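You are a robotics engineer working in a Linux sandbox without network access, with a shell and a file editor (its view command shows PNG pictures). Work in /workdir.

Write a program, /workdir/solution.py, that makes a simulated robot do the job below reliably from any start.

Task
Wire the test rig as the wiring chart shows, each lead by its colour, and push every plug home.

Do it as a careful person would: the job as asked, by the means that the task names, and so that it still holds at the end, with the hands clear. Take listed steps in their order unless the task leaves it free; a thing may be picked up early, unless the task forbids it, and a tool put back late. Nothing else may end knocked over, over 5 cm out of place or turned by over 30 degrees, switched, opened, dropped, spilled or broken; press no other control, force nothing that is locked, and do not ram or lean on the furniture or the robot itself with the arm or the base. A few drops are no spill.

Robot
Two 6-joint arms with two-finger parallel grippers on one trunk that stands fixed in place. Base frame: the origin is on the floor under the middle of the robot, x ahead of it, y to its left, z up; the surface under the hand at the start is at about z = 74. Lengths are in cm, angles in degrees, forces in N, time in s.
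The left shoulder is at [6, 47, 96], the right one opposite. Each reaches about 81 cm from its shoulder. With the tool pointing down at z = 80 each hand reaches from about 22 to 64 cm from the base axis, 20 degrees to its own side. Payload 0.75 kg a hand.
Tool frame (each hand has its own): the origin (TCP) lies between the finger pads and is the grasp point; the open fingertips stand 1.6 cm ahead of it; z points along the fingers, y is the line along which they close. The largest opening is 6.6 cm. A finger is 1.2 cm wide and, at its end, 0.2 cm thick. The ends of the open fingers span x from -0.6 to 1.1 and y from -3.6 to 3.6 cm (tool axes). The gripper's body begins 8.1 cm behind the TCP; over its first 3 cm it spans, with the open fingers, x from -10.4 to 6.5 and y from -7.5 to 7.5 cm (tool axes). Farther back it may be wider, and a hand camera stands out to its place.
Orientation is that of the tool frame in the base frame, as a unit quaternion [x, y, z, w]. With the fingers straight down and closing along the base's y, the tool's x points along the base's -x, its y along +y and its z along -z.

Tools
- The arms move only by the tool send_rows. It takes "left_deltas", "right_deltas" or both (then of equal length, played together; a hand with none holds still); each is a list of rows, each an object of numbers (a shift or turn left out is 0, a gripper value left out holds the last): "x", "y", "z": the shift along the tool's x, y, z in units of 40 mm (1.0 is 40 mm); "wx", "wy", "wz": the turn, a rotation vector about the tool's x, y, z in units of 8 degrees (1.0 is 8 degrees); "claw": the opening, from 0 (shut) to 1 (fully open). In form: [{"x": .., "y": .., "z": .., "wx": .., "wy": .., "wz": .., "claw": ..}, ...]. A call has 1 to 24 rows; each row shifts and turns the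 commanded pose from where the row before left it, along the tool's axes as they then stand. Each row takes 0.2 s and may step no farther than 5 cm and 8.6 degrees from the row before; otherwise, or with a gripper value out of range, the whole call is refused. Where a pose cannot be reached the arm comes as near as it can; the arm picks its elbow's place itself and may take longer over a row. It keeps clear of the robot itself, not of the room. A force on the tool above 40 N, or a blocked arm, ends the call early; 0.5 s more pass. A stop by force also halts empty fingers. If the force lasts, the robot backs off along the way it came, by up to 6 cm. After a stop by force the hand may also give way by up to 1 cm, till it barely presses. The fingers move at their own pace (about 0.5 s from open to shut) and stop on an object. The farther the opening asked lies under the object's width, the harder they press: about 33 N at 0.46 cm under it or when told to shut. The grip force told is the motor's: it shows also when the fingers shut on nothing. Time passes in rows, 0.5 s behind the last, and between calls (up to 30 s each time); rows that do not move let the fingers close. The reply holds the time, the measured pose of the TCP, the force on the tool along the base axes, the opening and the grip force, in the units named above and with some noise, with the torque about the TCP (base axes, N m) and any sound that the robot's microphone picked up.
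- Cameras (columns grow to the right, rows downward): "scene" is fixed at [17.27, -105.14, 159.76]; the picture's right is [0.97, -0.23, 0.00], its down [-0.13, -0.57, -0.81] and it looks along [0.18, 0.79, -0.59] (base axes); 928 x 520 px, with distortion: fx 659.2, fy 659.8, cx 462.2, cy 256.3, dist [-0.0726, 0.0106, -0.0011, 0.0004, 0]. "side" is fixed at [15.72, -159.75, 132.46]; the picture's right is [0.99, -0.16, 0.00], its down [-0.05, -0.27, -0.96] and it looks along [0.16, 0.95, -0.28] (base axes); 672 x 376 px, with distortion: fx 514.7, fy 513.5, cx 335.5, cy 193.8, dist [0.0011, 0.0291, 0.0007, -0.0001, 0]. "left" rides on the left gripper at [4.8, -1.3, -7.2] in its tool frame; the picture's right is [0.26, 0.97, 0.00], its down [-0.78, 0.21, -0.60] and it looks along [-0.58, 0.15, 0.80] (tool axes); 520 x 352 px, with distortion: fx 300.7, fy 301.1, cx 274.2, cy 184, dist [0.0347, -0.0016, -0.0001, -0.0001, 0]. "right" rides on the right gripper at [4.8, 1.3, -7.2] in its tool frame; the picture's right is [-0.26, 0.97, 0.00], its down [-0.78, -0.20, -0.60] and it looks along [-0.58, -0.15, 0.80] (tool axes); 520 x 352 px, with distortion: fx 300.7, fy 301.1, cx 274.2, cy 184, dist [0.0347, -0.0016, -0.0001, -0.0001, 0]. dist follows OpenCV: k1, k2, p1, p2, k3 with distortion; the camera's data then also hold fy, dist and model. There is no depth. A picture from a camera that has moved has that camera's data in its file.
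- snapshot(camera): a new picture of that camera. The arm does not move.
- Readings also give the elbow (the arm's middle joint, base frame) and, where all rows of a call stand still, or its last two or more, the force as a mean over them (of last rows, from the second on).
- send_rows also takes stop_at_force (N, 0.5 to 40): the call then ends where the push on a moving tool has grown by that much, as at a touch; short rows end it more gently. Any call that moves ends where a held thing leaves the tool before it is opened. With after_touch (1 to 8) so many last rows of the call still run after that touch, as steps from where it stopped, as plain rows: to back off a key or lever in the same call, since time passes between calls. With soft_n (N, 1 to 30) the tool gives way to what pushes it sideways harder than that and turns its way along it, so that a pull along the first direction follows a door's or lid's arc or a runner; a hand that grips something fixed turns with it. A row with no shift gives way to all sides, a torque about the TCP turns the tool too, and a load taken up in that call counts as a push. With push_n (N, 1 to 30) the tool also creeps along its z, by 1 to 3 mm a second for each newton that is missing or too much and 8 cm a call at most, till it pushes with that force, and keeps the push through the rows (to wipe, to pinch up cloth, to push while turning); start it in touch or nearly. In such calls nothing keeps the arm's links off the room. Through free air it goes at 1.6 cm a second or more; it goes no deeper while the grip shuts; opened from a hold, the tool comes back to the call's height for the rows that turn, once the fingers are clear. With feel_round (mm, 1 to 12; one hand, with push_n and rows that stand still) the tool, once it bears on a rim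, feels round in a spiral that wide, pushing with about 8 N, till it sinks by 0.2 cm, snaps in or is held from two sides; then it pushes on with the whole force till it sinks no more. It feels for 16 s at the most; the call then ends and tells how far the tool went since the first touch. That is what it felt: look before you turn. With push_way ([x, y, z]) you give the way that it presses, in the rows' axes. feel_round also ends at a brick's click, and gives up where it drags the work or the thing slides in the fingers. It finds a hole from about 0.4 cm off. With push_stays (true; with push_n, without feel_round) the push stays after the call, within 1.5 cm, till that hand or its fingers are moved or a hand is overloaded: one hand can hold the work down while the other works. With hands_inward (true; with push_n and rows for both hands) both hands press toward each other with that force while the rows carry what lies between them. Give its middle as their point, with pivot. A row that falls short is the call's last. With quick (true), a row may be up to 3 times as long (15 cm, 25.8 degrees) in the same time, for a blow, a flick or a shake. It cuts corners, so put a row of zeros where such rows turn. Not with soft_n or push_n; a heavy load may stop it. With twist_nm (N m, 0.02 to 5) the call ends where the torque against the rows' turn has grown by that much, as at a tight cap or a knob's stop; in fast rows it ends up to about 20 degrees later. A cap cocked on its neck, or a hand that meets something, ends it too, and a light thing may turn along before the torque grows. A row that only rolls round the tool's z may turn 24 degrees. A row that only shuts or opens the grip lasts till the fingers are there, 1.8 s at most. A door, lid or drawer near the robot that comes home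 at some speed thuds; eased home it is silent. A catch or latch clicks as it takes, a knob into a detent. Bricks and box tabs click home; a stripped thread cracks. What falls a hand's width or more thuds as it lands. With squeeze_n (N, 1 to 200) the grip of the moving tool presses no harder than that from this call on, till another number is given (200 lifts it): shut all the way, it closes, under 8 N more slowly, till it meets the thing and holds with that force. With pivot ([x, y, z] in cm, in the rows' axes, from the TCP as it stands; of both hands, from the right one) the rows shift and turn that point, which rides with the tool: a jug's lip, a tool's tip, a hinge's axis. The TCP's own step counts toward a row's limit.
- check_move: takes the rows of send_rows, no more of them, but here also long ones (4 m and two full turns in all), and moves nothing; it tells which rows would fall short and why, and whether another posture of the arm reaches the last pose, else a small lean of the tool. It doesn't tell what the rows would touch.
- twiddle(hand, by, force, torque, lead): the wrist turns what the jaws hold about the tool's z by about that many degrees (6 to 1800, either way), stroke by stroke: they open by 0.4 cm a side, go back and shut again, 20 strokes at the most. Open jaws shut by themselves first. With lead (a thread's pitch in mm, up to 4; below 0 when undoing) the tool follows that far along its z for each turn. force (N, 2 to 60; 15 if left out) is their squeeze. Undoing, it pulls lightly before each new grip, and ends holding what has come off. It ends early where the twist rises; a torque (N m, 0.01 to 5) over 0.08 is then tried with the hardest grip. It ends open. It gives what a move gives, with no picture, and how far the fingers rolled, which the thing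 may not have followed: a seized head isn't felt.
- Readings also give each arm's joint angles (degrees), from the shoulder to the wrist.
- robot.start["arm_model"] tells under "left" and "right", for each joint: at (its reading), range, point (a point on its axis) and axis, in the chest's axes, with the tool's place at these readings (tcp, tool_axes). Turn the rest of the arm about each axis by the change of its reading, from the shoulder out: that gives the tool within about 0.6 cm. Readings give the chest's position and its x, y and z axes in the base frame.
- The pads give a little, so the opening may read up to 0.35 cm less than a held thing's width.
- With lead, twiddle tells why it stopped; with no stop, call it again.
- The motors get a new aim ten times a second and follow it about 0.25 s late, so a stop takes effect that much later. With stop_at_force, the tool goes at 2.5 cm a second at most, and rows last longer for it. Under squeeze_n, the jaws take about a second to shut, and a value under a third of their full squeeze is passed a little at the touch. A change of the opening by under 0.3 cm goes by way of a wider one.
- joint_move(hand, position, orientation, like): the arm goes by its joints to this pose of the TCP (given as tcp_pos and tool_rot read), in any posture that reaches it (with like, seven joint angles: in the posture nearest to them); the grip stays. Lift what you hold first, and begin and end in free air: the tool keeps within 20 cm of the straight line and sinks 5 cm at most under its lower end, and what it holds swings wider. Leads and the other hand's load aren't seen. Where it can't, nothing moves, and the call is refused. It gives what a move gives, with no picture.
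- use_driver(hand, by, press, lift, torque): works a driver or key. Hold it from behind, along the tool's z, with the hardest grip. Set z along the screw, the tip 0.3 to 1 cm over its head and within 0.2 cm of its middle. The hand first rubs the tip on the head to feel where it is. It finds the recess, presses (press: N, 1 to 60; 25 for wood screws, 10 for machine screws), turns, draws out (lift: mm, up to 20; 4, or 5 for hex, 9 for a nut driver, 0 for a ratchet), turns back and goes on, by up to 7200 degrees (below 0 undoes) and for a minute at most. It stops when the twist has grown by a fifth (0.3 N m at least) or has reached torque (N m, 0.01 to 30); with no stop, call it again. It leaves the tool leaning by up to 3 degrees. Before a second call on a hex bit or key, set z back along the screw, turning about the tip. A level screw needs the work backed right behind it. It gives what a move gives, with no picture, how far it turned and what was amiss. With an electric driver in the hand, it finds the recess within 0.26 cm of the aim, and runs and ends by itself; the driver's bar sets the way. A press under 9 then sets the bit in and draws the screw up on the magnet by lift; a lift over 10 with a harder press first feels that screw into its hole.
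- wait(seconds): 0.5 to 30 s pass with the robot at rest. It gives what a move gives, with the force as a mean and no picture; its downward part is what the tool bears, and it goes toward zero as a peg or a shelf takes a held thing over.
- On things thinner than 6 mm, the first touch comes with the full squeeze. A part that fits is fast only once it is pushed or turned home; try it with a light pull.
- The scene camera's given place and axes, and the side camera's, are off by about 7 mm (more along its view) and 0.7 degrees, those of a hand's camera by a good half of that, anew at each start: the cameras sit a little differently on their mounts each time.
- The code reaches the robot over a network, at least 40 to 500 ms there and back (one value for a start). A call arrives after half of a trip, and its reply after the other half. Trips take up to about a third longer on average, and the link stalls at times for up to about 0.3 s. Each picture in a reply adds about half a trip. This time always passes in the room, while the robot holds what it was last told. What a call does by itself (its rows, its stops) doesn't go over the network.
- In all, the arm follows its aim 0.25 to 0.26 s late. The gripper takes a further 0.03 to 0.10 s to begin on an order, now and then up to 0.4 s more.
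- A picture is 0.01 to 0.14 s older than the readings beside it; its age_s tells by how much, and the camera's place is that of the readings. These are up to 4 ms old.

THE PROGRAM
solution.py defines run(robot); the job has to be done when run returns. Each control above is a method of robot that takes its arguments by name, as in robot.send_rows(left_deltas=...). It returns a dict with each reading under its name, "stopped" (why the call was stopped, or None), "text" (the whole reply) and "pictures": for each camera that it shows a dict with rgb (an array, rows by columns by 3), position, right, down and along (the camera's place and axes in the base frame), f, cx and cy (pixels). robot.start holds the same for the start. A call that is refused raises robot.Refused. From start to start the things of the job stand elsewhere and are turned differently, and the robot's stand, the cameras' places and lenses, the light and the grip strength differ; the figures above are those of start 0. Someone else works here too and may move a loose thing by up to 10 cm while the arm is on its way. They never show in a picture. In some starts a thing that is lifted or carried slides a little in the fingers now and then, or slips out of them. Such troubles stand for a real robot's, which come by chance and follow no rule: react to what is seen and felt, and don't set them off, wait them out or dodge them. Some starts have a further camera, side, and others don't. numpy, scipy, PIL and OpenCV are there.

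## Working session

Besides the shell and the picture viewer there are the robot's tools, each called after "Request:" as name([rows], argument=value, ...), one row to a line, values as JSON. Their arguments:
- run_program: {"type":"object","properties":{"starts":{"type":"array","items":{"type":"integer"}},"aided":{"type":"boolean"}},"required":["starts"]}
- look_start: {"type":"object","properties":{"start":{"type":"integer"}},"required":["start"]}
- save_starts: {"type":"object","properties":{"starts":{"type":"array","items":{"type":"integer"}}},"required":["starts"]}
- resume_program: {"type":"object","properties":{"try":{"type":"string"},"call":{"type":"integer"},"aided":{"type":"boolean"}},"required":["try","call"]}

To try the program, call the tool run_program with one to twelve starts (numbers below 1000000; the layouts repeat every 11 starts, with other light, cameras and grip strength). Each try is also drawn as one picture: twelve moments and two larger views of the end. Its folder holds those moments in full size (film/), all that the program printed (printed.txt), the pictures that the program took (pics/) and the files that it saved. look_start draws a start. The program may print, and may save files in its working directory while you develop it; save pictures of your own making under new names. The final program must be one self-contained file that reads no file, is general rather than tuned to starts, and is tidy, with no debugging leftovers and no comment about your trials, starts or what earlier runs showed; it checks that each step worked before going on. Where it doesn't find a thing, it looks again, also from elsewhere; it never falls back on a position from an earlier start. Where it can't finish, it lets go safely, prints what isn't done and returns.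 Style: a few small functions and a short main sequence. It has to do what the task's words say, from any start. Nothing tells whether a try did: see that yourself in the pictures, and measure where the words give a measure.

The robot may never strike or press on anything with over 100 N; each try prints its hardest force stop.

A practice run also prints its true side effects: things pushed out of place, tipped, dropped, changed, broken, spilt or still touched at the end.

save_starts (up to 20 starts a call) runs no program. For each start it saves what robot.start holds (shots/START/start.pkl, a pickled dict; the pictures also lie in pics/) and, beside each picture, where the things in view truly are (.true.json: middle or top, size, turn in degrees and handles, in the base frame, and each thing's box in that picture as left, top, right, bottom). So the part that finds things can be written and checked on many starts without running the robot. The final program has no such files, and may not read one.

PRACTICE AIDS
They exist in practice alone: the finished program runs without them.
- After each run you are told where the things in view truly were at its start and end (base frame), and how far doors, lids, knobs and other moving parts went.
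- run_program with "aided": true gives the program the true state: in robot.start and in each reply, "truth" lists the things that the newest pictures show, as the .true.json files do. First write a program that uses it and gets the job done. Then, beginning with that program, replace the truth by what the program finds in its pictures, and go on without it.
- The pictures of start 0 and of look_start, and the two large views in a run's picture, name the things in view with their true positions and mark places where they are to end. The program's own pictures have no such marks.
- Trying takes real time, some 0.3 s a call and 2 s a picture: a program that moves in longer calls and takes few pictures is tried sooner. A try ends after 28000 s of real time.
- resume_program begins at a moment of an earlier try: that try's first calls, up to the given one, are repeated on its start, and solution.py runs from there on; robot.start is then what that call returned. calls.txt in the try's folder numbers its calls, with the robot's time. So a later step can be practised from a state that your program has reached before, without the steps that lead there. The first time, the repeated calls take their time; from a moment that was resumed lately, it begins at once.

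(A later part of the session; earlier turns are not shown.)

```bash
cd /workdir && cat src/d_job.py
```

```text
# ---------------------------------------------------------------- what is known

CELL = 0.125
CELLS = grid(np.arange(-34, 0, CELL), np.arange(-60, 60, CELL), [0.35]).reshape(round(34 / CELL), -1, 3)


class Job:
    """The wiring, the sockets that are done, and where the loose plugs and the cables were last seen."""

    def __init__(self, robot):
        self.arms = [Arm(robot, "left"), Arm(robot, "right")]
        self.wiring, self.done, self.gaps, self.plugs, self.fresh = {}, set(), {}, [], []
        self.table = np.full((len(COLOURS), *CELLS.shape[:2]), 0.2, np.float32)
        self.setbacks, self.parked, self.last_seen, self.least_quality = Counter(), set(), {}, 0.42
        self.stale, self.layerings, self.errand, self.focus = set(), [], None, None

    def heard(self, sound):
        return sum(arm.sounds[sound] for arm in self.arms)

    def sockets(self, colour):
        return [socket for socket, wanted in self.wiring.items() if wanted == colour]

    def open_sockets(self, colour=None):
        return [socket for socket, wanted in self.wiring.items() if socket not in self.done and colour in (None, wanted)]

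    def anchors(self, colour):
        return [seated(socket) for socket in self.sockets(colour) if socket in self.done]

    def loose(self, colour):
        return sorted((plug for plug in self.plugs if plug.colour == colour), key=lambda plug: -plug.pose[1, 3])

    def under_way(self):
        """Whether a lead is half laid aside or half wired, with no trouble so far."""
        return self.errand or any(self.anchors(plug.colour) and self.setbacks[plug.colour] < 0.5 for plug in self.plugs)

    def unseen(self):
        """The open sockets of leads that have a plug unaccounted for."""
        return [socket for socket in self.open_sockets()
                if len(self.loose(self.wiring[socket])) < len(self.open_sockets(self.wiring[socket]))]

    def forget(self, plug):
        self.last_seen[plug.colour] = plug.pose
        self.plugs = [other for other in self.plugs if other is not plug]

    def disturb(self):
        """Notes that a hand is about to touch the leads, so that what was measured no longer counts."""
        self.gaps, self.fresh = {}, []

    def shifted(self, colour, y):
        """Notes that a lead is about to be taken to this y, so that the table on its way has to be seen anew."""
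        way = [y, *(each[1, 3] for each in self.anchors(colour) + [plug.pose for plug in self.loose(colour)])]
        self.stale.update(post for post in posts(self) if min(way) - 11 < post.y < max(way) + 11)
        self.table[COLOURS.index(colour)] = 0
        self.layerings = [(pair, point) for pair, point in self.layerings if colour not in pair]

    def park(self, arm):
        if arm not in self.parked:
            berth = tool_pose((-24, 38 * arm.sign, 22))
            arm.travel(berth)
            if arm.flipped:
                arm.unwind(berth)
            self.parked.add(arm)

    def go(self, arm, target, opening=FULL_OPENING):
        """Takes an empty hand somewhere, with the other out of its way."""
        for other in self.arms:
            if other is not arm or arm.flipped:
                self.park(other)
        self.parked.discard(arm)
        arm.travel(target, claw=opening)

    def glance(self, arm):
        """Takes a picture and refines the arm's calibration; gives it whole, and without fingers and seated plugs."""
        picture = arm.picture()
        picture.maps = colour_maps(arm.past_fingers(picture))
        seats = [carry(seated(socket), plug_hull(socket.kind)) for socket in self.done]
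        view = arm.past_fingers(picture).without(np.linalg.inv(picture.pose), seats)
        arm.register(view)
        picture.pose = view.pose
        return picture, view

    def look(self, arm):
        """Notes how the seated plugs sit and where the loose ones lie."""
        picture, view = self.glance(arm)
        shown = shows_well(view, CELLS)
        self.table[:, shown] = colours_in(view, CELLS[shown])
        for socket in list(self.done):
            gap = socket_gap(arm.past_fingers(picture), socket, self.wiring[socket])
            if gap == np.inf:
                print(f"The plug has come out of {socket.name}")
                note("GONE", socket.name)
                self.done.discard(socket)
                self.last_seen[self.wiring[socket]] = seated(socket, 3)
            elif gap is not None:
                self.gaps[socket] = gap
        for colour, kind in {self.wiring[socket]: socket.kind for socket in self.open_sockets()}.items():
            self.remember(view, colour, find_plugs(view, colour, kind, self.least_quality))
        return view

    def remember(self, view, colour, found):
        kept = [old for old in self.loose(colour) if all(distance(old.pose, new.pose) > 2.2 for new in found)
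                and not shows_well(view, carry(old.pose, plug_hull(old.kind))).all()]
        self.last_seen.update((colour, old.pose) for old in self.loose(colour)
                              if all(distance(old.pose, other.pose) > 2.2 for other in found + kept))
        ranked = sorted(found + kept, key=lambda plug: -plug.quality - 0.25 * (plug.view is view))
        self.plugs = [plug for plug in self.plugs if plug.colour != colour] + ranked[:len(self.open_sockets(colour))]

    def colours_at(self, points):
        """How much each point of the table looked like each lead's colour when it was last seen."""
        return np.array([on_map(layer, points) for layer in self.table])


def on_map(layer, points):
    return sample(layer, (points[..., :2] - CELLS[0, 0, :2])[..., ::-1] / CELL)


def plug_hull(kind):
    return np.r_[body_corners(kind), grid([-BODY / 2 - RELIEF], (-0.3, 0.3), (-0.3, 0.3))]


def shows_well(view, points):
    sight = view.pose[:3, 3] - points
    return view.sees(view.project(points)) & (np.hypot(sight[..., 0], sight[..., 1]) < 1.1 * sight[..., 2])


def colours_in(view, points):
    pixels = view.project(points)
    return np.array([sample(view.maps[colour], pixels) for colour in (*HUES, "surely white")])


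def follow(job, plug):
    """The smooth path behind a plug that shows most of its colour, also past gaps: x, y and heading every half cm."""
    own, bends = COLOURS.index(plug.colour), np.linspace(-24, 24, 9)
    paths, scores = np.array([[(*carry(plug.pose, (-1.8, 0, 0))[:2], heading(plug.pose))]]), np.zeros(1)
    best = 0, paths[0]
    for _ in range(41):
        paths, turns = paths.repeat(len(bends), 0), np.tile(bends, len(paths))
        ways = np.radians(paths[:, -1, 2] + turns)
        ends = paths[:, -1] + np.c_[-0.5 * np.cos(ways), -0.5 * np.sin(ways), turns]
        shown = job.colours_at(ends)
        scores = scores.repeat(len(bends)) + np.maximum(shown[own], 0.25 * shown.max(0)) - 0.28 - (turns / 30) ** 2
        order = np.argsort(-scores)
        unlike = np.unique((ends[order] // (0.2, 0.2, 9)) @ (1e6, 1e3, 1), return_index=True)[1]
        kept = order[np.sort(unlike)[:80]]
        paths, scores = np.concatenate([paths[kept], ends[kept, None]], 1), scores[kept]
        best = max(best, (scores[0], paths[0]), key=lambda each: each[0])
    return best[1]


def trace_cable(job, plug):
    """A plug's cable, as the length from the plug's middle, its frame and any lead that covers it there."""
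    own, path, trail = COLOURS.index(plug.colour), follow(job, plug), []
    for count, (x, y, _) in enumerate(path[1:], 1):
        frame = shift(x, y) @ turn("z", path[count:count + 2, 2].mean())
        here, *beside = job.colours_at(carry(frame, grid([0], (0, -0.8, 0.8), [0]))).T
        if count > 3 and min(side[own] for side in beside) > 0.6:
            break
        trail.append((1.8 + count / 2, frame, COLOURS[here.argmax()] if here.max() > 0.5 > here[own] else None))
    return trail


# ---------------------------------------------------------------- getting to know the place

def calibrate(job, arm):
    """Lets a hand learn its errors from its own fingers and from the rig's sockets."""
    for lean in (0, 8, -8):
        arm.forget()
        pictures = []
        for x, y, z, yaw, tilt in ((-16, 15, 12, -10, 20), (-13, 21, 9, -10, 28), (-16, 28, 12, 10, 12), (-13, 34, 9, 10, 16)):
            job.go(arm, tool_pose((x, y * arm.sign, z), yaw, tilt + lean))
            pictures.append(arm.picture())
        mounted = arm.learn_mount(pictures)
        if sum(arm.register(arm.past_fingers(picture)) for picture in pictures) >= 3 and mounted:
            return
    raise Mishap(f"the {arm.side} hand's camera doesn't make out the rig")


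def read_chart(job):
    """Reads the colour for each socket from the chart, from more places until it makes sense."""
    votes = {socket: Counter() for socket in SOCKETS}
    for arm in reversed(job.arms):
        for yaw in (-15, 0, -30):
            job.go(arm, tool_pose((-16, 6 * arm.sign, 24), yaw * arm.sign, 66))
            for socket, colour in zip(SOCKETS, symbol_colours(arm.past_fingers(arm.picture()))):
                votes[socket].update([colour] if colour else [])
            wiring = {socket: max(tally, key=tally.get) for socket, tally in votes.items() if tally}
            pairs = Counter((colour, socket.kind) for socket, colour in wiring.items())
            note("chart", list(wiring.values()))
            if len(wiring) == len(SOCKETS) and set(pairs.values()) == {2} and len(pairs) == len(set(wiring.values())):
                return wiring
    raise Mishap("the wiring chart can't be read")


Post = namedtuple("Post", "arm x y tilt")


def posts(job):
    """The places from which the hands look over the table."""
    rows = ((-26, (2, 17, 32, 46), -12), (-14, (44, 25, 7), 0))
    return [Post(arm, x, y * arm.sign, tilt) for arm in job.arms[::-1] for x, ys, tilt in rows for y in ys]


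def survey(job, places, turned=0):
    for post in sorted(places, key=lambda post: post.arm in job.parked):
        job.stale.discard(post)
        job.go(post.arm, tool_pose((post.x, post.y, 18), turned - 10 * post.arm.sign, post.tilt))
        job.look(post.arm)
    note("survey", " ".join("%s(%.0f,%.0f,%d)" % (p.colour[:2], *p.pose[:2, 3], heading(p.pose)) + "?" * int(p.quality < 0.6) for p in job.plugs), "missing", len(job.unseen()))


def search(job):
    """Has a quick look for plugs that have gone missing, where they are likeliest."""
    likely = [job.last_seen.get(job.wiring[socket], seated(socket, 5)) for socket in job.unseen()]
    for post in sorted(posts(job), key=lambda post: min(distance(shift(post.x + 5, post.y), place) for place in likely)
                       + 12 * (post.arm in job.parked))[:2]:
        if job.unseen():
            survey(job, [post])


# ---------------------------------------------------------------- grips

# A grip's place along the lead, the tool's lean, and whether the hand faces the plug's nose.
Grip = namedtuple("Grip", "along tilt facing")
TILTS = (21, 17, 26, 12, 31, 35, 39, 42)
HOVER, SPARE, BENCH_END = 4.0, 1.1, 60.0
UNDER_PLUG = np.concatenate([grid(along, (-half, 0, half), np.arange(0.3, 3.9, 0.5))
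                             for along, half in ((np.arange(-BODY, 0, 0.5), 0.8), ((-3.3, -3.8), 0.35))])
HAND = np.array([(x, y * np.interp(x, (-10.4, -2.5, 2.5, 6.5), (2.5, 7.5, 7.5, 3.5)), -8.1)
                 for x, y in grid(np.linspace(-10.4, 6.5, 14), np.linspace(-1, 1, 9))])


def on_cable(grip):
    return grip.along < -BODY / 2


def thickness(kind, along):
    return CABLE_WIDTH + 0.2 if along < -BODY / 2 else MAKES[kind].width


def footing(plug):
    """The frame of a plug's underside; one that lies nearly flat is taken to lie on the table."""
    x, y, z = plug.pose[:3, 3] - (0, 0, MAKES[plug.kind].height / 2)
    if z < 0.3 and abs(dip(plug.pose)) < 7:
        return shift(x, y) @ turn("z", heading(plug.pose))
    middle = shift(*plug.pose[:3, 3]) @ turn("z", heading(plug.pose)) @ turn("y", dip(plug.pose))
    return shift(z=max(0.2 - z, 0)) @ middle @ shift(z=-MAKES[plug.kind].height / 2)


def grasp_pose(foot, grip, above=0.0):
    """The tool's pose with the fingertips on both sides of a lead, just over its underside."""
    sine, cosine = np.sin(np.radians(grip.tilt)), np.cos(np.radians(grip.tilt))
    height = TIP_Z * cosine + TIP_BACK * sine + (0.0 if on_cable(grip) else 0.22)
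    stance = shift(z=above) @ foot @ shift(grip.along) @ turn("z", 180 * grip.facing)
    return stance @ tool_pose((0.3 * cosine - 1.45 * sine, 0, height), 0, grip.tilt)


def usual_hold(kind, grip):
    """A plug's pose in the tool's frame after an exact grasp."""
    return np.linalg.solve(grasp_pose(np.eye(4), grip), shift(z=MAKES[kind].height / 2))


def within_fingers(tool, opening, points):
    """Whether any of these points lies in a finger or between the two."""
    x, y, z = carry(np.linalg.inv(tool), points).T
    front, back = finger_corners(opening, 1, TIP_Z - z)
    return ((z < TIP_Z) & (x > front[0] - 0.2) & (x < back[0] + 0.2) & (abs(y) < back[1] + 0.2)).any()


def overhung(sockets, points):
    """How likely these points are to lie under the plugs of these sockets, or under the start of their cables."""
    x, y = points[:, :2].T
    under = [abs(y - socket.y) < np.interp(x, (-8, -4), (2.0, 0.9)) for socket in sockets]
    return np.mean(np.any(under, axis=0) * np.interp(x, (-10, -5), (0, 1)))


def fits(job, arm, tool, opening, twist=80):
    """Whether the arm reaches a pose, with its hand clear of the table, the devices and the plugs in them."""
    x, y, z = carry(tool, np.concatenate([HAND, *finger_solids(opening)])).T
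    for _, middle, width, height, _, _ in DEVICES:
        if ((x > -0.15) & (abs(y - middle) < width / 2 + 1) & (z < height + 1.4)).any():
            return False
    for socket in job.done:
        if abs(socket.y - tool[1, 3]) < 8 and within_fingers(tool, opening, UNDER_PLUG + (0, socket.y, 0)):
            return False
    on_bench = z.min() > -0.2 and y.max() < BENCH_END and x.min() > arm.shoulder[0] + 13
    return on_bench and abs(heading(tool @ turn("y", 180))) < 150 and arm.margin(tool, twist) > 3


def can_grasp(job, arm, foot, kind, grip):
    return all(fits(job, arm, grasp_pose(foot, grip, above), thickness(kind, grip.along) + SPARE) for above in (0, HOVER))


def can_insert(job, arm, socket, hold):
    return arm.sign * socket.y > -13 and fits(job, arm, seated(socket, -0.2) @ np.linalg.inv(hold), MAKES[socket.kind].width)


def nearer_first(job, y):
    return sorted(job.arms, key=lambda arm: -arm.sign * y)


def direct_grip(job, foot, socket, along):
    """An arm and a grip that can take a plug from this place right into the socket, or None."""
    for droop, tilt, arm in product((8, 0), TILTS, nearer_first(job, foot[1, 3] + socket.y)):
        grip = Grip(along, tilt, False)
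        if (all(can_insert(job, arm, socket, usual_hold(socket.kind, grip) @ turn("y", -pitch)) for pitch in {droop, 0})
                and can_grasp(job, arm, foot, socket.kind, grip)):
            return arm, grip
    return None


def any_grip(job, foot, kind, along, places=None):
    """An arm and a grip that can pick a lead up, and lay it down in one of these places if any are given; or None."""
    tilts = (2, 10, 18, 26) if along < -BODY / 2 else (16, 8, 26, 34)
    for facing, tilt, arm in product((False, True), tilts, nearer_first(job, foot[1, 3])):
        grip = Grip(along, tilt, facing)
        if all(any(can_grasp(job, arm, each, kind, grip) for each in choice) for choice in ([foot], places) if choice):
            return arm, grip
    return None


def strays(job, plug, points, views):
    """For each colour, which of these points show it, other than on the plug itself and as far as the views agree."""
    least = np.array([0.4 if colour == "white" else 0.6 for colour in COLOURS])[:, None]
    shown = np.where(views[0].sees(views[0].project(points)), colours_in(views[0], points), job.colours_at(points)) > least
    for view in views[1:]:
        shown[:len(HUES)] &= (colours_in(view, points)[:len(HUES)] > 0.3) | ~view.sees(view.project(points))
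    into_plug = np.linalg.inv(plug.pose)
    eye, points = carry(into_plug, views[0].pose[:3, 3]), carry(into_plug, points)
    shown[COLOURS.index(plug.colour)] &= beside_body(points, eye, plug.kind, 0.2)
    shown[-1] &= beside_body(points - (1.5, 0, 0), eye - (1.5, 0, 0), plug.kind, 0) | (points[:, 0] < 0.6)
    return shown


def crowding(job, plug, foot, along, views):
    """For each lead, how much of it is in the way where the fingers come down, and between them."""
    make, loose = MAKES[plug.kind], along < -BODY / 2
    side = (CABLE_WIDTH if loose else make.width) / 2
    landing = grid(along + np.linspace(-0.66, 0.66, 5), np.outer((1, -1), side + np.array([0.25, 0.5, 0.8])), (0.2, 1.1, 2.0))
    if loose:
        between = grid(along + np.arange(-pull_back(along) - 1, 1.3, 0.4), (-0.3, 0.3), (0.3, 1.3))
    else:
        between = grid(along + np.linspace(-0.7, 0.7, 5), side * np.array([-0.7, 0, 0.7]), make.height + np.array([0.2, 1.0]))
    shown = strays(job, plug, carry(foot, np.r_[landing, between]), views)
    own = shown[COLOURS.index(plug.colour)]
    own &= np.r_[(abs(landing[:, 1]) > 0.65) & (landing[:, 2] < 0.5 + (not loose)), np.zeros(len(between), bool)]
    weights = np.r_[np.where(abs(landing[:, 1]) > side + 0.7, 0.3, 1), np.ones(len(between))]
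    top = carry(foot, grid(along + np.linspace(-0.6, 0.6, 5), side * np.array([-0.5, 0, 0.5]), [make.height]))
    hidden = 0 if loose or plug.colour == "white" else (colours_in(views[0], top)[COLOURS.index(plug.colour)] < 0.25).sum()
    itself = weights @ own + 0.7 * hidden + 6 * crossed(job, plug, foot, along, views[0])
    return shown @ weights + itself * (np.array(COLOURS) == plug.colour)


def crossed(job, plug, foot, along, view):
    """Whether the lead's own other half runs across it near this place."""
    side = thickness(plug.kind, along) / 2 + 0.5
    flanks = grid((-side, side), along + np.arange(-2.6, 2.7, 0.2), [0.3])[:, [1, 0, 2]]
    return strays(job, plug, carry(foot, flanks), [view])[COLOURS.index(plug.colour)].reshape(2, -1).any(1).all()


def blocked(job, plug, foot, along):
    """Whether a finger would come down on another loose plug."""
    side = (CABLE_WIDTH if along < -BODY / 2 else MAKES[plug.kind].width) / 2 + SPARE / 2 + 0.15
    tips = carry(foot, grid(along + np.array([-0.5, 0, 0.5]), (-side, side), [0.6]))
    return any((abs(carry(np.linalg.inv(other.pose), tips)) < body_corners(other.kind).max(0) + (0.1, 0.1, 1)).all(1).any()
               for other in job.plugs if other is not plug)


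def nose_covered(job, plug):
    points = carry(plug.pose, grid(np.arange(0.4, BODY / 2 + MAKES[plug.kind].nose, 0.25), (-0.95, -0.3, 0.3, 0.95), (0.6, 1.4)))
    return strays(job, plug, points, [plug.view]).any(0).sum() > 2 or overhung(job.done, points) > 0.1


def pull_back(along):
    """How far a cable that is gripped there is drawn back before it is lifted."""
    return min(1 - along, 6.0)


def lift_height(along):
    return 2.5 - 0.6 * along
```

```bash
cd /workdir && cat src/e_lie.py src/e_plan.py
```

```text
# ---------------------------------------------------------------- how the leads lie

# Places on the table for a plug, the best first; the point about which its cable swings, and how far it may get from that.
Goal = namedtuple("Goal", "places pivot slack")
# Two leads that cross, and how far along the line of each that is.
Crossing = namedtuple("Crossing", "upper lower indices")
STRETCH = 33.0


def course(job, colour):
    """The line of a lead on the table, from its left loose plug's nose to its right one's."""
    halves = [np.array([carry(plug.pose, (along, 0, 0))[:2] for along in np.arange(1.7, -2, -0.5)]
                       + [frame[:2, 3] for _, frame, _ in trace_cable(job, plug)]) for plug in job.loose(colour)]
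    return np.concatenate([halves[0], *(half[::-1] for half in halves[1:])])


def courses(job):
    return {colour: course(job, colour) for colour in COLOURS if job.loose(colour)}


def meetings(first, second):
    """The pairs of indices at which two lines cross, leaving out the second one's long gaps."""
    def area(one, other):
        return one[..., 0] * other[..., 1] - one[..., 1] * other[..., 0]

    steps, others, apart = np.diff(first, axis=0)[:, None], np.diff(second, axis=0), second[:-1] - first[:-1, None]
    shares = np.array([area(apart, others), area(apart, steps)]) / (area(steps, others) + 1e-12)
    return np.argwhere(((shares >= 0) & (shares < 1)).all(0) & (np.linalg.norm(others, axis=1) < 6))


def unbroken(job, colour, line, index, reach):
    """How surely a lead shows without a gap within reach of this step of its line (0 to 1)."""
    way = unit(line[min(index + 3, len(line) - 1)] - line[max(index - 2, 0)])
    patch = line[index] + grid(np.arange(-reach, reach + 0.45, 0.1), np.linspace(-0.7, 0.7, 15)) @ (way, (-way[1], way[0]))
    reached = np.ones(15, np.float32)
    for row in on_map(job.table[COLOURS.index(colour)], patch).reshape(-1, 15):
        reached = np.minimum(row, cv2.dilate(reached, np.ones(3, np.uint8)).ravel())
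    return reached.max()


def layering(job, lines, indices):
    """Two leads that cross at these steps of their lines, the upper one first; None if that has never shown."""
    pair, point = tuple(indices), np.mean([lines[colour][index] for colour, index in indices.items()], axis=0)
    for reach in (1.2, 0.6):
        first, second = (unbroken(job, colour, lines[colour], index, reach) for colour, index in indices.items())
        if abs(first - second) > 0.3:
            job.layerings.append((pair if first > second else pair[::-1], point))
            break
    return next((seen for seen, place in job.layerings[::-1] if {*seen} == {*pair} and np.linalg.norm(place - point) < 1.2), None)


def without_bights(passes):
    """The crossings of two woven leads, less any two that go when one lead slips off the other sideways."""
    for one, other in combinations(passes, 2):
        apart = any(between(each.indices[colour], one.indices[colour], other.indices[colour]) for each in passes for colour in one.indices)
        if one.upper == other.upper and not apart and any(each.upper != one.upper for each in passes):
            return without_bights([each for each in passes if each not in (one, other)])
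    return passes


def crossings(job, lines):
    """Where one lead passes over another, and the points where it isn't clear which of two does."""
    clear, unclear = [], []
    for pair in combinations(lines, 2):
        passes = []
        for indices in meetings(*map(lines.get, pair)):
            order = layering(job, lines, dict(zip(pair, indices)))
            if order:
                passes.append(Crossing(*order, dict(zip(pair, indices))))
            else:
                unclear.append(lines[pair[0]][indices[0]])
        clear += without_bights(passes)
    return clear, unclear


def tangle(covers):
    """How many leads and crossings (pairs of upper and lower lead) remain when top and bottom leads are taken away in turn."""
    uppers, lowers = ({pair[side] for pair in covers} for side in (0, 1))
    inner = [(upper, lower) for upper, lower in covers if upper in lowers and lower in uppers]
    return len(inner) + len(uppers) if len(inner) == len(covers) else tangle(inner)


def clutter(job, plug, places):
    """How much of other leads there is around each of these places for a plug."""
    shown, itself = job.table.copy(), [plug.pose @ shift(along) for along in np.arange(-2, 2.6, 0.5)]
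    for frame in itself + [frame for _, frame, _ in trace_cable(job, plug)]:
        shown[COLOURS.index(plug.colour), np.linalg.norm(CELLS[..., :2] - frame[:2, 3], axis=2) < 1.0] = 0
    around = np.r_[grid(np.arange(-2.5, 3.1, 0.5), np.arange(-2.25, 2.3, 0.5), [0]), grid(np.arange(-6, -2.9, 0.5), (-0.5, 0.5), [0])]
    return on_map(cv2.blur(shown.max(0), (3, 3)), around @ places[:, :3, :3].transpose(0, 2, 1) + places[:, None, :3, 3]).mean(1)


def shadowing(spots, sockets):
    """The harm that plugs in these sockets do to a loose one that lies close before them (0 to 1)."""
    lanes = [np.interp(abs(spots[..., 1] - socket.y), (2.2, 4.2), (1, 0)) for socket in sockets]
    return np.interp(spots[..., 0], (-14, -7), (0, 1)) * np.max([0 * spots[..., 0], *lanes], axis=0)


def fold(job, plug, end, lines, passes):
    """The cost and the goal for undoing a tangle with one end of a lead, which swings about where it first lies under."""
    colour, line = plug.colour, lines[plug.colour][::-1 if end else 1]
    along = [(len(line) - 2 - each.indices[colour] if end else each.indices[colour]) if colour in each.indices else np.inf for each in passes]
    pin = min((index for index, each in zip(along, passes) if each.lower == colour), default=0)
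    before, kept = tangle([each[:2] for each in passes]), [each[:2] for index, each in zip(along, passes) if index >= pin]
    if tangle(kept) == before:
        return np.inf, None

    def rate(place):
        laid = np.array([line[pin - 2], carry(place, (2, 0, 0))[:2]])
        met = [other for other, rest in {**lines, colour: line[pin:]}.items() for _ in meetings(laid, rest)]
        gain = before - tangle(kept + [(colour, other) for other in met if other != colour])
        return 0.7 * len(met) + 2 * met.count(colour) + 0.01 * abs(heading(place)) + (10 / gain if gain > 0 else 99)

    length = np.linalg.norm(np.diff(line[3:pin + 1], axis=0), axis=1).sum()
    places = np.array([shift(*line[pin]) @ turn("z", yaw) @ shift(share * length) for yaw, share in grid(np.arange(-60, 61, 2), (0.9, 1, 1.1))])
    costs = [*map(rate, places)] + 20 * clutter(job, plug, places) + 2.4 * shadowing(places[:, :2, 3], job.done)
    costs += 99 * ((places[:, 0, 3] > -4) | (abs(places[:, 1, 3]) > 51))
    best = [places[index] for index in np.argsort(costs)[:8] if costs[index] < costs.min() + 1]
    return costs.min() + 0.05 * length + 3 * job.setbacks[colour, "folded"], Goal(best, shift(*line[pin]), 0.85 * length)


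def unweaving(job, lines, passes):
    """The plugs that can be laid so as to part leads that are hooked into each other, the best first."""
    ways = [(*fold(job, plug, end, lines, passes), plug) for colour in lines for end, plug in enumerate(job.loose(colour))]
    note("folds", " ".join("%s(%.0f,%.0f)>(%.0f,%.0f,%.0f) %.1f" % (p.colour[:2], *p.pose[:2, 3], *g.places[0][:2, 3], heading(g.places[0]), c) for c, g, p in ways if g), quiet=not any(g for c, g, p in ways))
    return [(plug, goal) for cost, goal, plug in sorted(ways, key=lambda way: way[0]) if cost < 16]


def catch_up(job):
    """Looks again wherever loose leads may have been disturbed, and closely at crossings that aren't clear."""
    ys = [plug.pose[1, 3] for plug in job.plugs]
    survey(job, [post for post in posts(job) if post in job.stale and any(abs(post.y - y) < 12 for y in ys)])
    for x, y in crossings(job, courses(job))[1][:4]:
        if not job.setbacks["unclear", x // 3, y // 3]:
            job.setbacks["unclear", x // 3, y // 3] += 1
            note("unclear", x, y)
            look_down(job, nearer_first(job, y)[0], shift(x + 2, y))


# ---------------------------------------------------------------- the order of work

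# Where a lead's left and right plug lie, in y alone.
Lie = namedtuple("Lie", "colour left right")
ROOM = 5.5


def nearness(gap):
    return min(max((ROOM - gap) / 3, 0), 1)


def middle(lie):
    return (lie.left + lie.right) / 2


def between(y, first, second):
    return (y - first) * (y - second) < 0


def relayed(divide, start, end, leeway):
    """Whether a plug has to change hands between these places in y, since its way crosses the divide of their reach."""
    return between(divide, start, end) and abs(start - divide) > 4 and abs(end - divide) > leeway


def tug(span):
    """The harm in taking a lead's plug this far from its loose twin, which gets dragged along."""
    return 0.5 * max(span - STRETCH, 0)


class Outlook:
    """A rough model of the table that finds an order of wiring and laying aside in which no plug gets buried.

    Costs count in moves of one plug. A state is the set of the loose leads' lies.
    """

    def __init__(self, job, lines, passes):
        self.job, self.divide = job, np.mean([arm.shoulder[1] for arm in job.arms])
        self.loops = {colour: Lie(colour, *(socket.y for socket in job.sockets(colour))) for colour in set(job.wiring.values())}
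        self.start = frozenset(Lie(colour, *(job.loose(colour)[end].pose[1, 3] for end in (0, -1))) for colour in lines)
        self.spread = {colour: (line[:, 1].max(), line[:, 1].min()) for colour, line in lines.items()}
        self.covers = Counter(each[:2] for each in passes)
        self.passing, self.conflict, self.fetching, self.promise = map(cache, (self.passing, self.conflict, self.fetching, self.promise))

    def relays(self, starts, ends, leeway):
        return 1.5 * sum(relayed(self.divide, start, end, leeway) for start, end in zip(starts, ends))

    def passing(self, lie, target, other):
        """The harm that a lead does to another loose one by being taken to this y, from under it or over it."""
        left, right = self.spread[lie.colour]
        covers = 2 * (other.left > right - 1 and other.right < left + 1)
        covers = (self.covers[other.colour, lie.colour] if other in self.start else covers) * (lie in self.start)
        across = any(between(y, end, target) for y in other[1:] for end in lie[1:])
        return 1.5 + 4.5 * (across or covers % 2) if covers else 0.5 * across

    def conflict(self, lie, other):
        """The harm that wiring a lead does to another that is still loose."""
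        loop = self.loops[lie.colour]
        burial = sum(nearness(max(y - loop.left, loop.right - y)) for y in other[1:])
        return 4 * burial + self.passing(lie, middle(loop), other)

    def fetching(self, lie):
        """The cost of wiring a lead from afar, where one plug may drag the other or the two change sides."""
        loop = self.loops[lie.colour]
        straight, crossed = max(lie.left - loop.right, loop.left - lie.right), max(lie.left - loop.left, loop.right - lie.right)
        return 0.02 * straight + min(tug(straight) + self.relays(lie[1:], loop[1:], 7),
                                     0.8 + tug(crossed) + self.relays(lie[1:], loop[:0:-1], 7))

    def shifts(self, lie, others, wired):
        """The clear places that a lead can be laid in, each with the cost of that."""
        edges = {y for each in (*others, *self.loops.values()) for y in each[1:]}
        lefts, rights = {round(y - ROOM) for y in edges} | {51}, {round(y + ROOM) for y in edges} | {-55}
        pairs = ({(y, y - ROOM) for y in lefts} | {(y + ROOM, y) for y in rights}
                 | {(y, lie.right) for y in lefts} | {(lie.left, y) for y in rights})
        for left, right in pairs:
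            if not (left < 52 and right > -56 and 4 < left - right < 9) or max(abs(left - lie.left), abs(right - lie.right)) < 2:
                continue
            cost = sum(3 * nearness(max(right - other.left, other.right - left)) for other in (*others, *wired))
            if cost < 1.5:
                new, ways = Lie(lie.colour, left, right), (abs(left - lie.left), abs(right - lie.right))
                cost += sum(1 + 0.02 * way for way in ways if way) + self.relays(lie[1:], new[1:], 4)
                cost += tug(max(left - lie.right, lie.left - right))
                cost += sum(self.passing(lie, middle(new), other) for other in others)
                cost += sum(0.5 * between(middle(loop), middle(lie), middle(new)) for loop in wired)
                yield cost + 0.7 * self.job.setbacks[lie.colour, "moved"], new

    def steps(self, state):
        """What can be done next: its cost, the lead, and its new lie unless it gets wired."""
        loose = {lie.colour for lie in state}
        wired = [loop for colour, loop in self.loops.items()
                 if self.job.anchors(colour) or colour in self.spread.keys() - loose]
        for lie in state:
            others, own = state - {lie}, middle(self.loops[lie.colour])
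            cost = sum(0.5 * between(middle(loop), middle(lie), own) for loop in wired)
            yield cost + self.fetching(lie) + sum(self.conflict(lie, other) for other in others), lie, None
            if lie.left > lie.right and lie in self.start:
                yield from ((cost, lie, new) for cost, new in self.shifts(lie, others, wired))

    def promise(self, state):
        """A guess at the cost that is still to come."""
        return (sum(map(self.fetching, state))
                + sum(min(self.conflict(one, other), self.conflict(other, one), 4) for one, other in combinations(state, 2)))

    def first_step(self, reluctance):
        """The lead to go on with and its new lie, by a beam search; beginning with some leads costs extra."""
        beam, best = [(0, self.start, ())], (np.inf, ())
        while beam:
            reached = [(spent + cost + (0 if history else reluctance[lie.colour]), state - {lie} | {new} - {None}, (*history, (lie, new)))
                       for spent, state, history in beam for cost, lie, new in self.steps(state)]
            best = min([best] + [each[::2] for each in reached if not each[1]], key=lambda each: each[0])
            unlike = {}
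            for each in sorted(reached, key=lambda each: each[0] + self.promise(each[1])):
                if each[0] < best[0] and len(unlike) < 120:
                    unlike.setdefault(frozenset((lie.colour, lie in self.start or middle(lie) // 5) for lie in each[1]), each)
            beam = unlike.values()
        note("order", best[0], " ".join(a.colour[:2] + ("(%.0f/%.0f>%.0f/%.0f)" % (*a[1:], *b[1:]) if b else "") for a, b in best[1]))
        self.best = best
        return best[1][0]

# ---------------------------------------------------------------- planning

# A clean grip takes no other cable along; a direct one takes the plug right into its socket.
# A plan with a goal only lays the plug there, out of another lead's way.
Plan = namedtuple("Plan", "cost plug socket foot arm grip clean direct goal errand", defaults=[None])
# The moves that remain to lay a lead aside, each an end and its y, and how many more tries that is worth.
Errand = namedtuple("Errand", "colour moves patience")


def bound_for(socket, goal):
    return goal.places[0][1, 3] if goal else socket.y


def hooking(job, plug, strands, target):
    """The harm in taking a plug to this y over the cables of these sockets, when its own cable lies under them."""
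    left, right = job.sockets(plug.colour)
    beyond = [abs(target - strand.y) for strand in strands if between(strand.y, plug.pose[1, 3], target)]
    return 0.1 * max(beyond, default=0) * (1 + (left.y - right.y) / 15)


def rate_hold(job, plug, views, foot, along):
    """The cost of gripping a lead at this place, and whether that would take no other cable along."""
    cage = grid(along + np.array([-1.2, -0.3, 0.6]), np.array([-0.5, 0, 0.5]) * (thickness(plug.kind, along) + SPARE), [0])
    cost = job.setbacks[plug.colour, round(along / 3)] + 3 * blocked(job, plug, foot, along)
    cost += 6 * overhung(job.done, carry(foot, cage))
    crowds = crowding(job, plug, foot, along, views)
    crowd, fixed = crowds.sum(), sum(each for each, colour in zip(crowds, COLOURS) if job.anchors(colour))
    cost += 6 * crowd / (crowd + 5) if along < -BODY / 2 else min(0.3 * crowd, 0.6 + 0.04 * crowd) + np.interp(fixed, (3, 12), (0, 1))
    return cost, crowd < 2.5 + 2 * job.setbacks[plug.colour]


def holds_to_try(job, plug, views, target):
    """Places to grip a plug or its cable, each with its cost and whether it is clean, the cheapest first."""
    trail, anchors = trace_cable(job, plug), job.anchors(plug.colour)
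    places = [(extra, footing(plug), along) for along, extra in ((-0.4, 0), (-0.8, 0.3), (0.1, 0.3), (0.5, 0.7))]
    places += [(2.4 + 0.06 * length, frame @ shift(length), -length) for length, frame, _ in trail[2:-3] if length < 17
               and all(10 < distance(shift(z=lift_height(-length)) @ frame, anchor) < CABLE_LENGTH - length for anchor in anchors)]
    holds = []
    for extra, foot, along in places:
        covers = {cover for length, _, cover in trail if length > -along} - {None}
        extra += sum(hooking(job, plug, set(job.sockets(cover)) & job.done, target) for cover in covers)
        cost, clean = rate_hold(job, plug, views, foot, along)
        holds.append((cost + extra, along, foot, clean))
    return sorted(holds, key=lambda hold: hold[0])


def plan_for(job, plug, views, socket, goal):
    """The best way to get a plug to its socket, or out of the way to a goal on the table; None if there is none."""
    best = None
    for cost, along, foot, clean in holds_to_try(job, plug, views, bound_for(socket, goal)):
        if best and cost > best.cost:
            break
        by_body, direct = along > -BODY / 2, None
        if clean and by_body:
            direct = any_grip(job, foot, plug.kind, along, goal.places) if goal else direct_grip(job, foot, socket, along)
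        way = direct or any_grip(job, foot, plug.kind, along)
        cost += 0.8 * (by_body and not direct)
        if way and (not best or cost < best.cost):
            best = Plan(cost, plug, socket, foot, *way, clean, bool(direct), goal)
    return best


def plan_wiring(job, colour):
    """The plan for the plug of a lead that should go in first: it neither passes over its twin, nor drags or covers it."""
    divide, plans = np.mean([arm.shoulder[1] for arm in job.arms]), []

    def harm(plug, socket):
        y = plug.pose[1, 3]
        cost = 0.01 * abs(socket.y - y) + relayed(divide, y, socket.y, 7)
        for twin, last in zip((each.pose for each in job.loose(colour) if each is not plug), set(job.sockets(colour)) - {socket}):
            cost += 4 * between(twin[1, 3], y, socket.y) + 2.4 * shadowing(twin[:2, 3], [socket]) + tug(abs(twin[1, 3] - socket.y))
            cost += 0.8 * ((y - twin[1, 3]) * (socket.y - last.y) < 0) + 1.5 * relayed(divide, twin[1, 3], last.y, 7)
        return cost

    for plug in job.loose(colour):
        plans.append(plan_for(job, plug, [plug.view], min(job.open_sockets(colour), key=lambda socket: harm(plug, socket)), None))
    return min(filter(None, plans), key=lambda plan: harm(plan.plug, plan.socket) + 0.6 * plan.cost, default=None)


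def plan_laying(job, plug, goal):
    return plan_for(job, plug, [plug.view], job.open_sockets(plug.colour)[0], goal)


def errand_for(lie, new):
    """The moves that lay a lead anew, the leading plug's first."""
    moves = [(end, y) for end, (y, old) in enumerate(zip(new[1:], lie[1:])) if abs(y - old) > 1]
    return Errand(lie.colour, moves if middle(new) > middle(lie) else moves[::-1], 6)


def plan_errand(job, errand):
    ends, (end, y) = job.loose(errand.colour), errand.moves[0]
    if len(ends) < 2:
        return None
    x, yaw = grid((-7, -10, -13), (0, -25, 25)).T
    places = np.array([shift(back, y) @ turn("z", angle) for back, angle in zip(x, yaw)])
    costs = 25 * clutter(job, ends[end], places) - 0.1 * x + 0.03 * abs(yaw) + 2.4 * shadowing(places[:, :2, 3], job.done)
    plan = plan_laying(job, ends[end], Goal(list(places[costs.argsort()]), ends[1 - end].pose, STRETCH))
    return plan and plan._replace(errand=errand)


def plans(job):
    """What to go on with, the best first: leads are unwoven and laid aside, so that wiring one buries no other."""
    if job.errand:
        yield plan_errand(job, job.errand)
    lines = courses(job)
    passes, _ = crossings(job, lines)
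    note("over", " ".join("%s>%s@%.0f,%.0f" % (e.upper[:2], e.lower[:2], *lines[e.upper][e.indices[e.upper]]) for e in passes), "unclear", len(_))
    if not job.under_way():
        folds = (plan_laying(job, plug, goal) for plug, goal in unweaving(job, lines, passes))
        yield from (plan for plan in folds if plan and plan.direct)
    outlook = Outlook(job, lines, passes)
    reluctance = {colour: job.setbacks[colour] - 1.5 * len(job.anchors(colour)) - 0.5 * (colour == job.focus) for colour in lines}
    for _ in lines:
        lie, new = outlook.first_step(reluctance)
        yield plan_errand(job, errand_for(lie, new)) if new else plan_wiring(job, lie.colour)
        reluctance[lie.colour] += 100
    yield from (plan_wiring(job, colour) for colour in lines)


def best_plan(job):
    plan = next(filter(None, plans(job)), None)
    job.focus = plan and plan.plug.colour
    return plan


def tipped_pose(job, plan, place, roll):
    """The tool's pose that tips a held plug so far over at this place, or None if the arm can't."""
    axis = shift(z=MAKES[plan.plug.kind].height / 2)
    tool = grasp_pose(place @ axis @ turn("x", roll) @ np.linalg.inv(axis), plan.grip, 1.1)
    return tool if fits(job, plan.arm, tool, plan.arm.opening + 1.4, twist=105) else None


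def free_place(job, plan, start, reach, roll):
    """A clear place within reach of start to lay a held lead's plug down, if possible one that leads on to its socket."""
    plug, grip = plan.plug, plan.grip
    yaws = [yaw for yaw in range(-60, 61, 20) if abs(yaw - heading(start)) < 100]
    yaws += [heading(start) - np.sign(heading(start)) * turned for turned in (0, 45, 90)]
    x, y, yaw = grid(np.arange(-21, -5.9, 1.5), np.arange(-48, 52, 1.5), yaws).T
    places = np.array([shift(*spot[:2]) @ turn("z", spot[2]) for spot in zip(x, y, yaw)])
    held, tail = (((np.linalg.inv(start) @ places @ shift(along))[:, :2, 3] - (along, 0)) for along in (grip.along, grip.along - 10))
    moved = np.linalg.norm(held, axis=1)
    costs = 25 * clutter(job, plug, places) + 0.07 * moved + 0.3 * np.maximum(3 - moved, 0) + 0.025 * abs(y - bound_for(plan.socket, plan.goal))
    costs += 0.03 * np.linalg.norm(tail, axis=1) + 0.08 * np.maximum(-tail[:, 0], 0) + 0.003 * abs(yaw)
    costs += 2.4 * shadowing(places[:, :2, 3], job.done)
    best = (np.inf, start)
    for index in [index for index in np.argsort(costs) if moved[index] < reach][:1500]:
        place, cost = places[index], costs[index]
        if cost > best[0]:
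            break
        lifted = shift(z=lift_height(grip.along)) @ place @ shift(grip.along)
        if (all(distance(lifted, anchor) < CABLE_LENGTH - 5 + grip.along for anchor in job.anchors(plug.colour))
                and (not roll or tipped_pose(job, plan, place, roll) is not None) and can_grasp(job, plan.arm, place, plug.kind, grip)):
            sprung = place @ turn("z", np.clip(heading(start) - heading(place), -40, 40))
            onward = all(any_grip(job, foot, plug.kind, -0.4, plan.goal.places) if plan.goal else direct_grip(job, foot, plan.socket, -0.4)
                         for foot in (shift(1.5, side) @ each for each in (sprung, place) for side in (-2, 2)))
            best = min(best, (cost + 0.25 * reach * (not onward), place), key=lambda each: each[0])
    return best[1]
```

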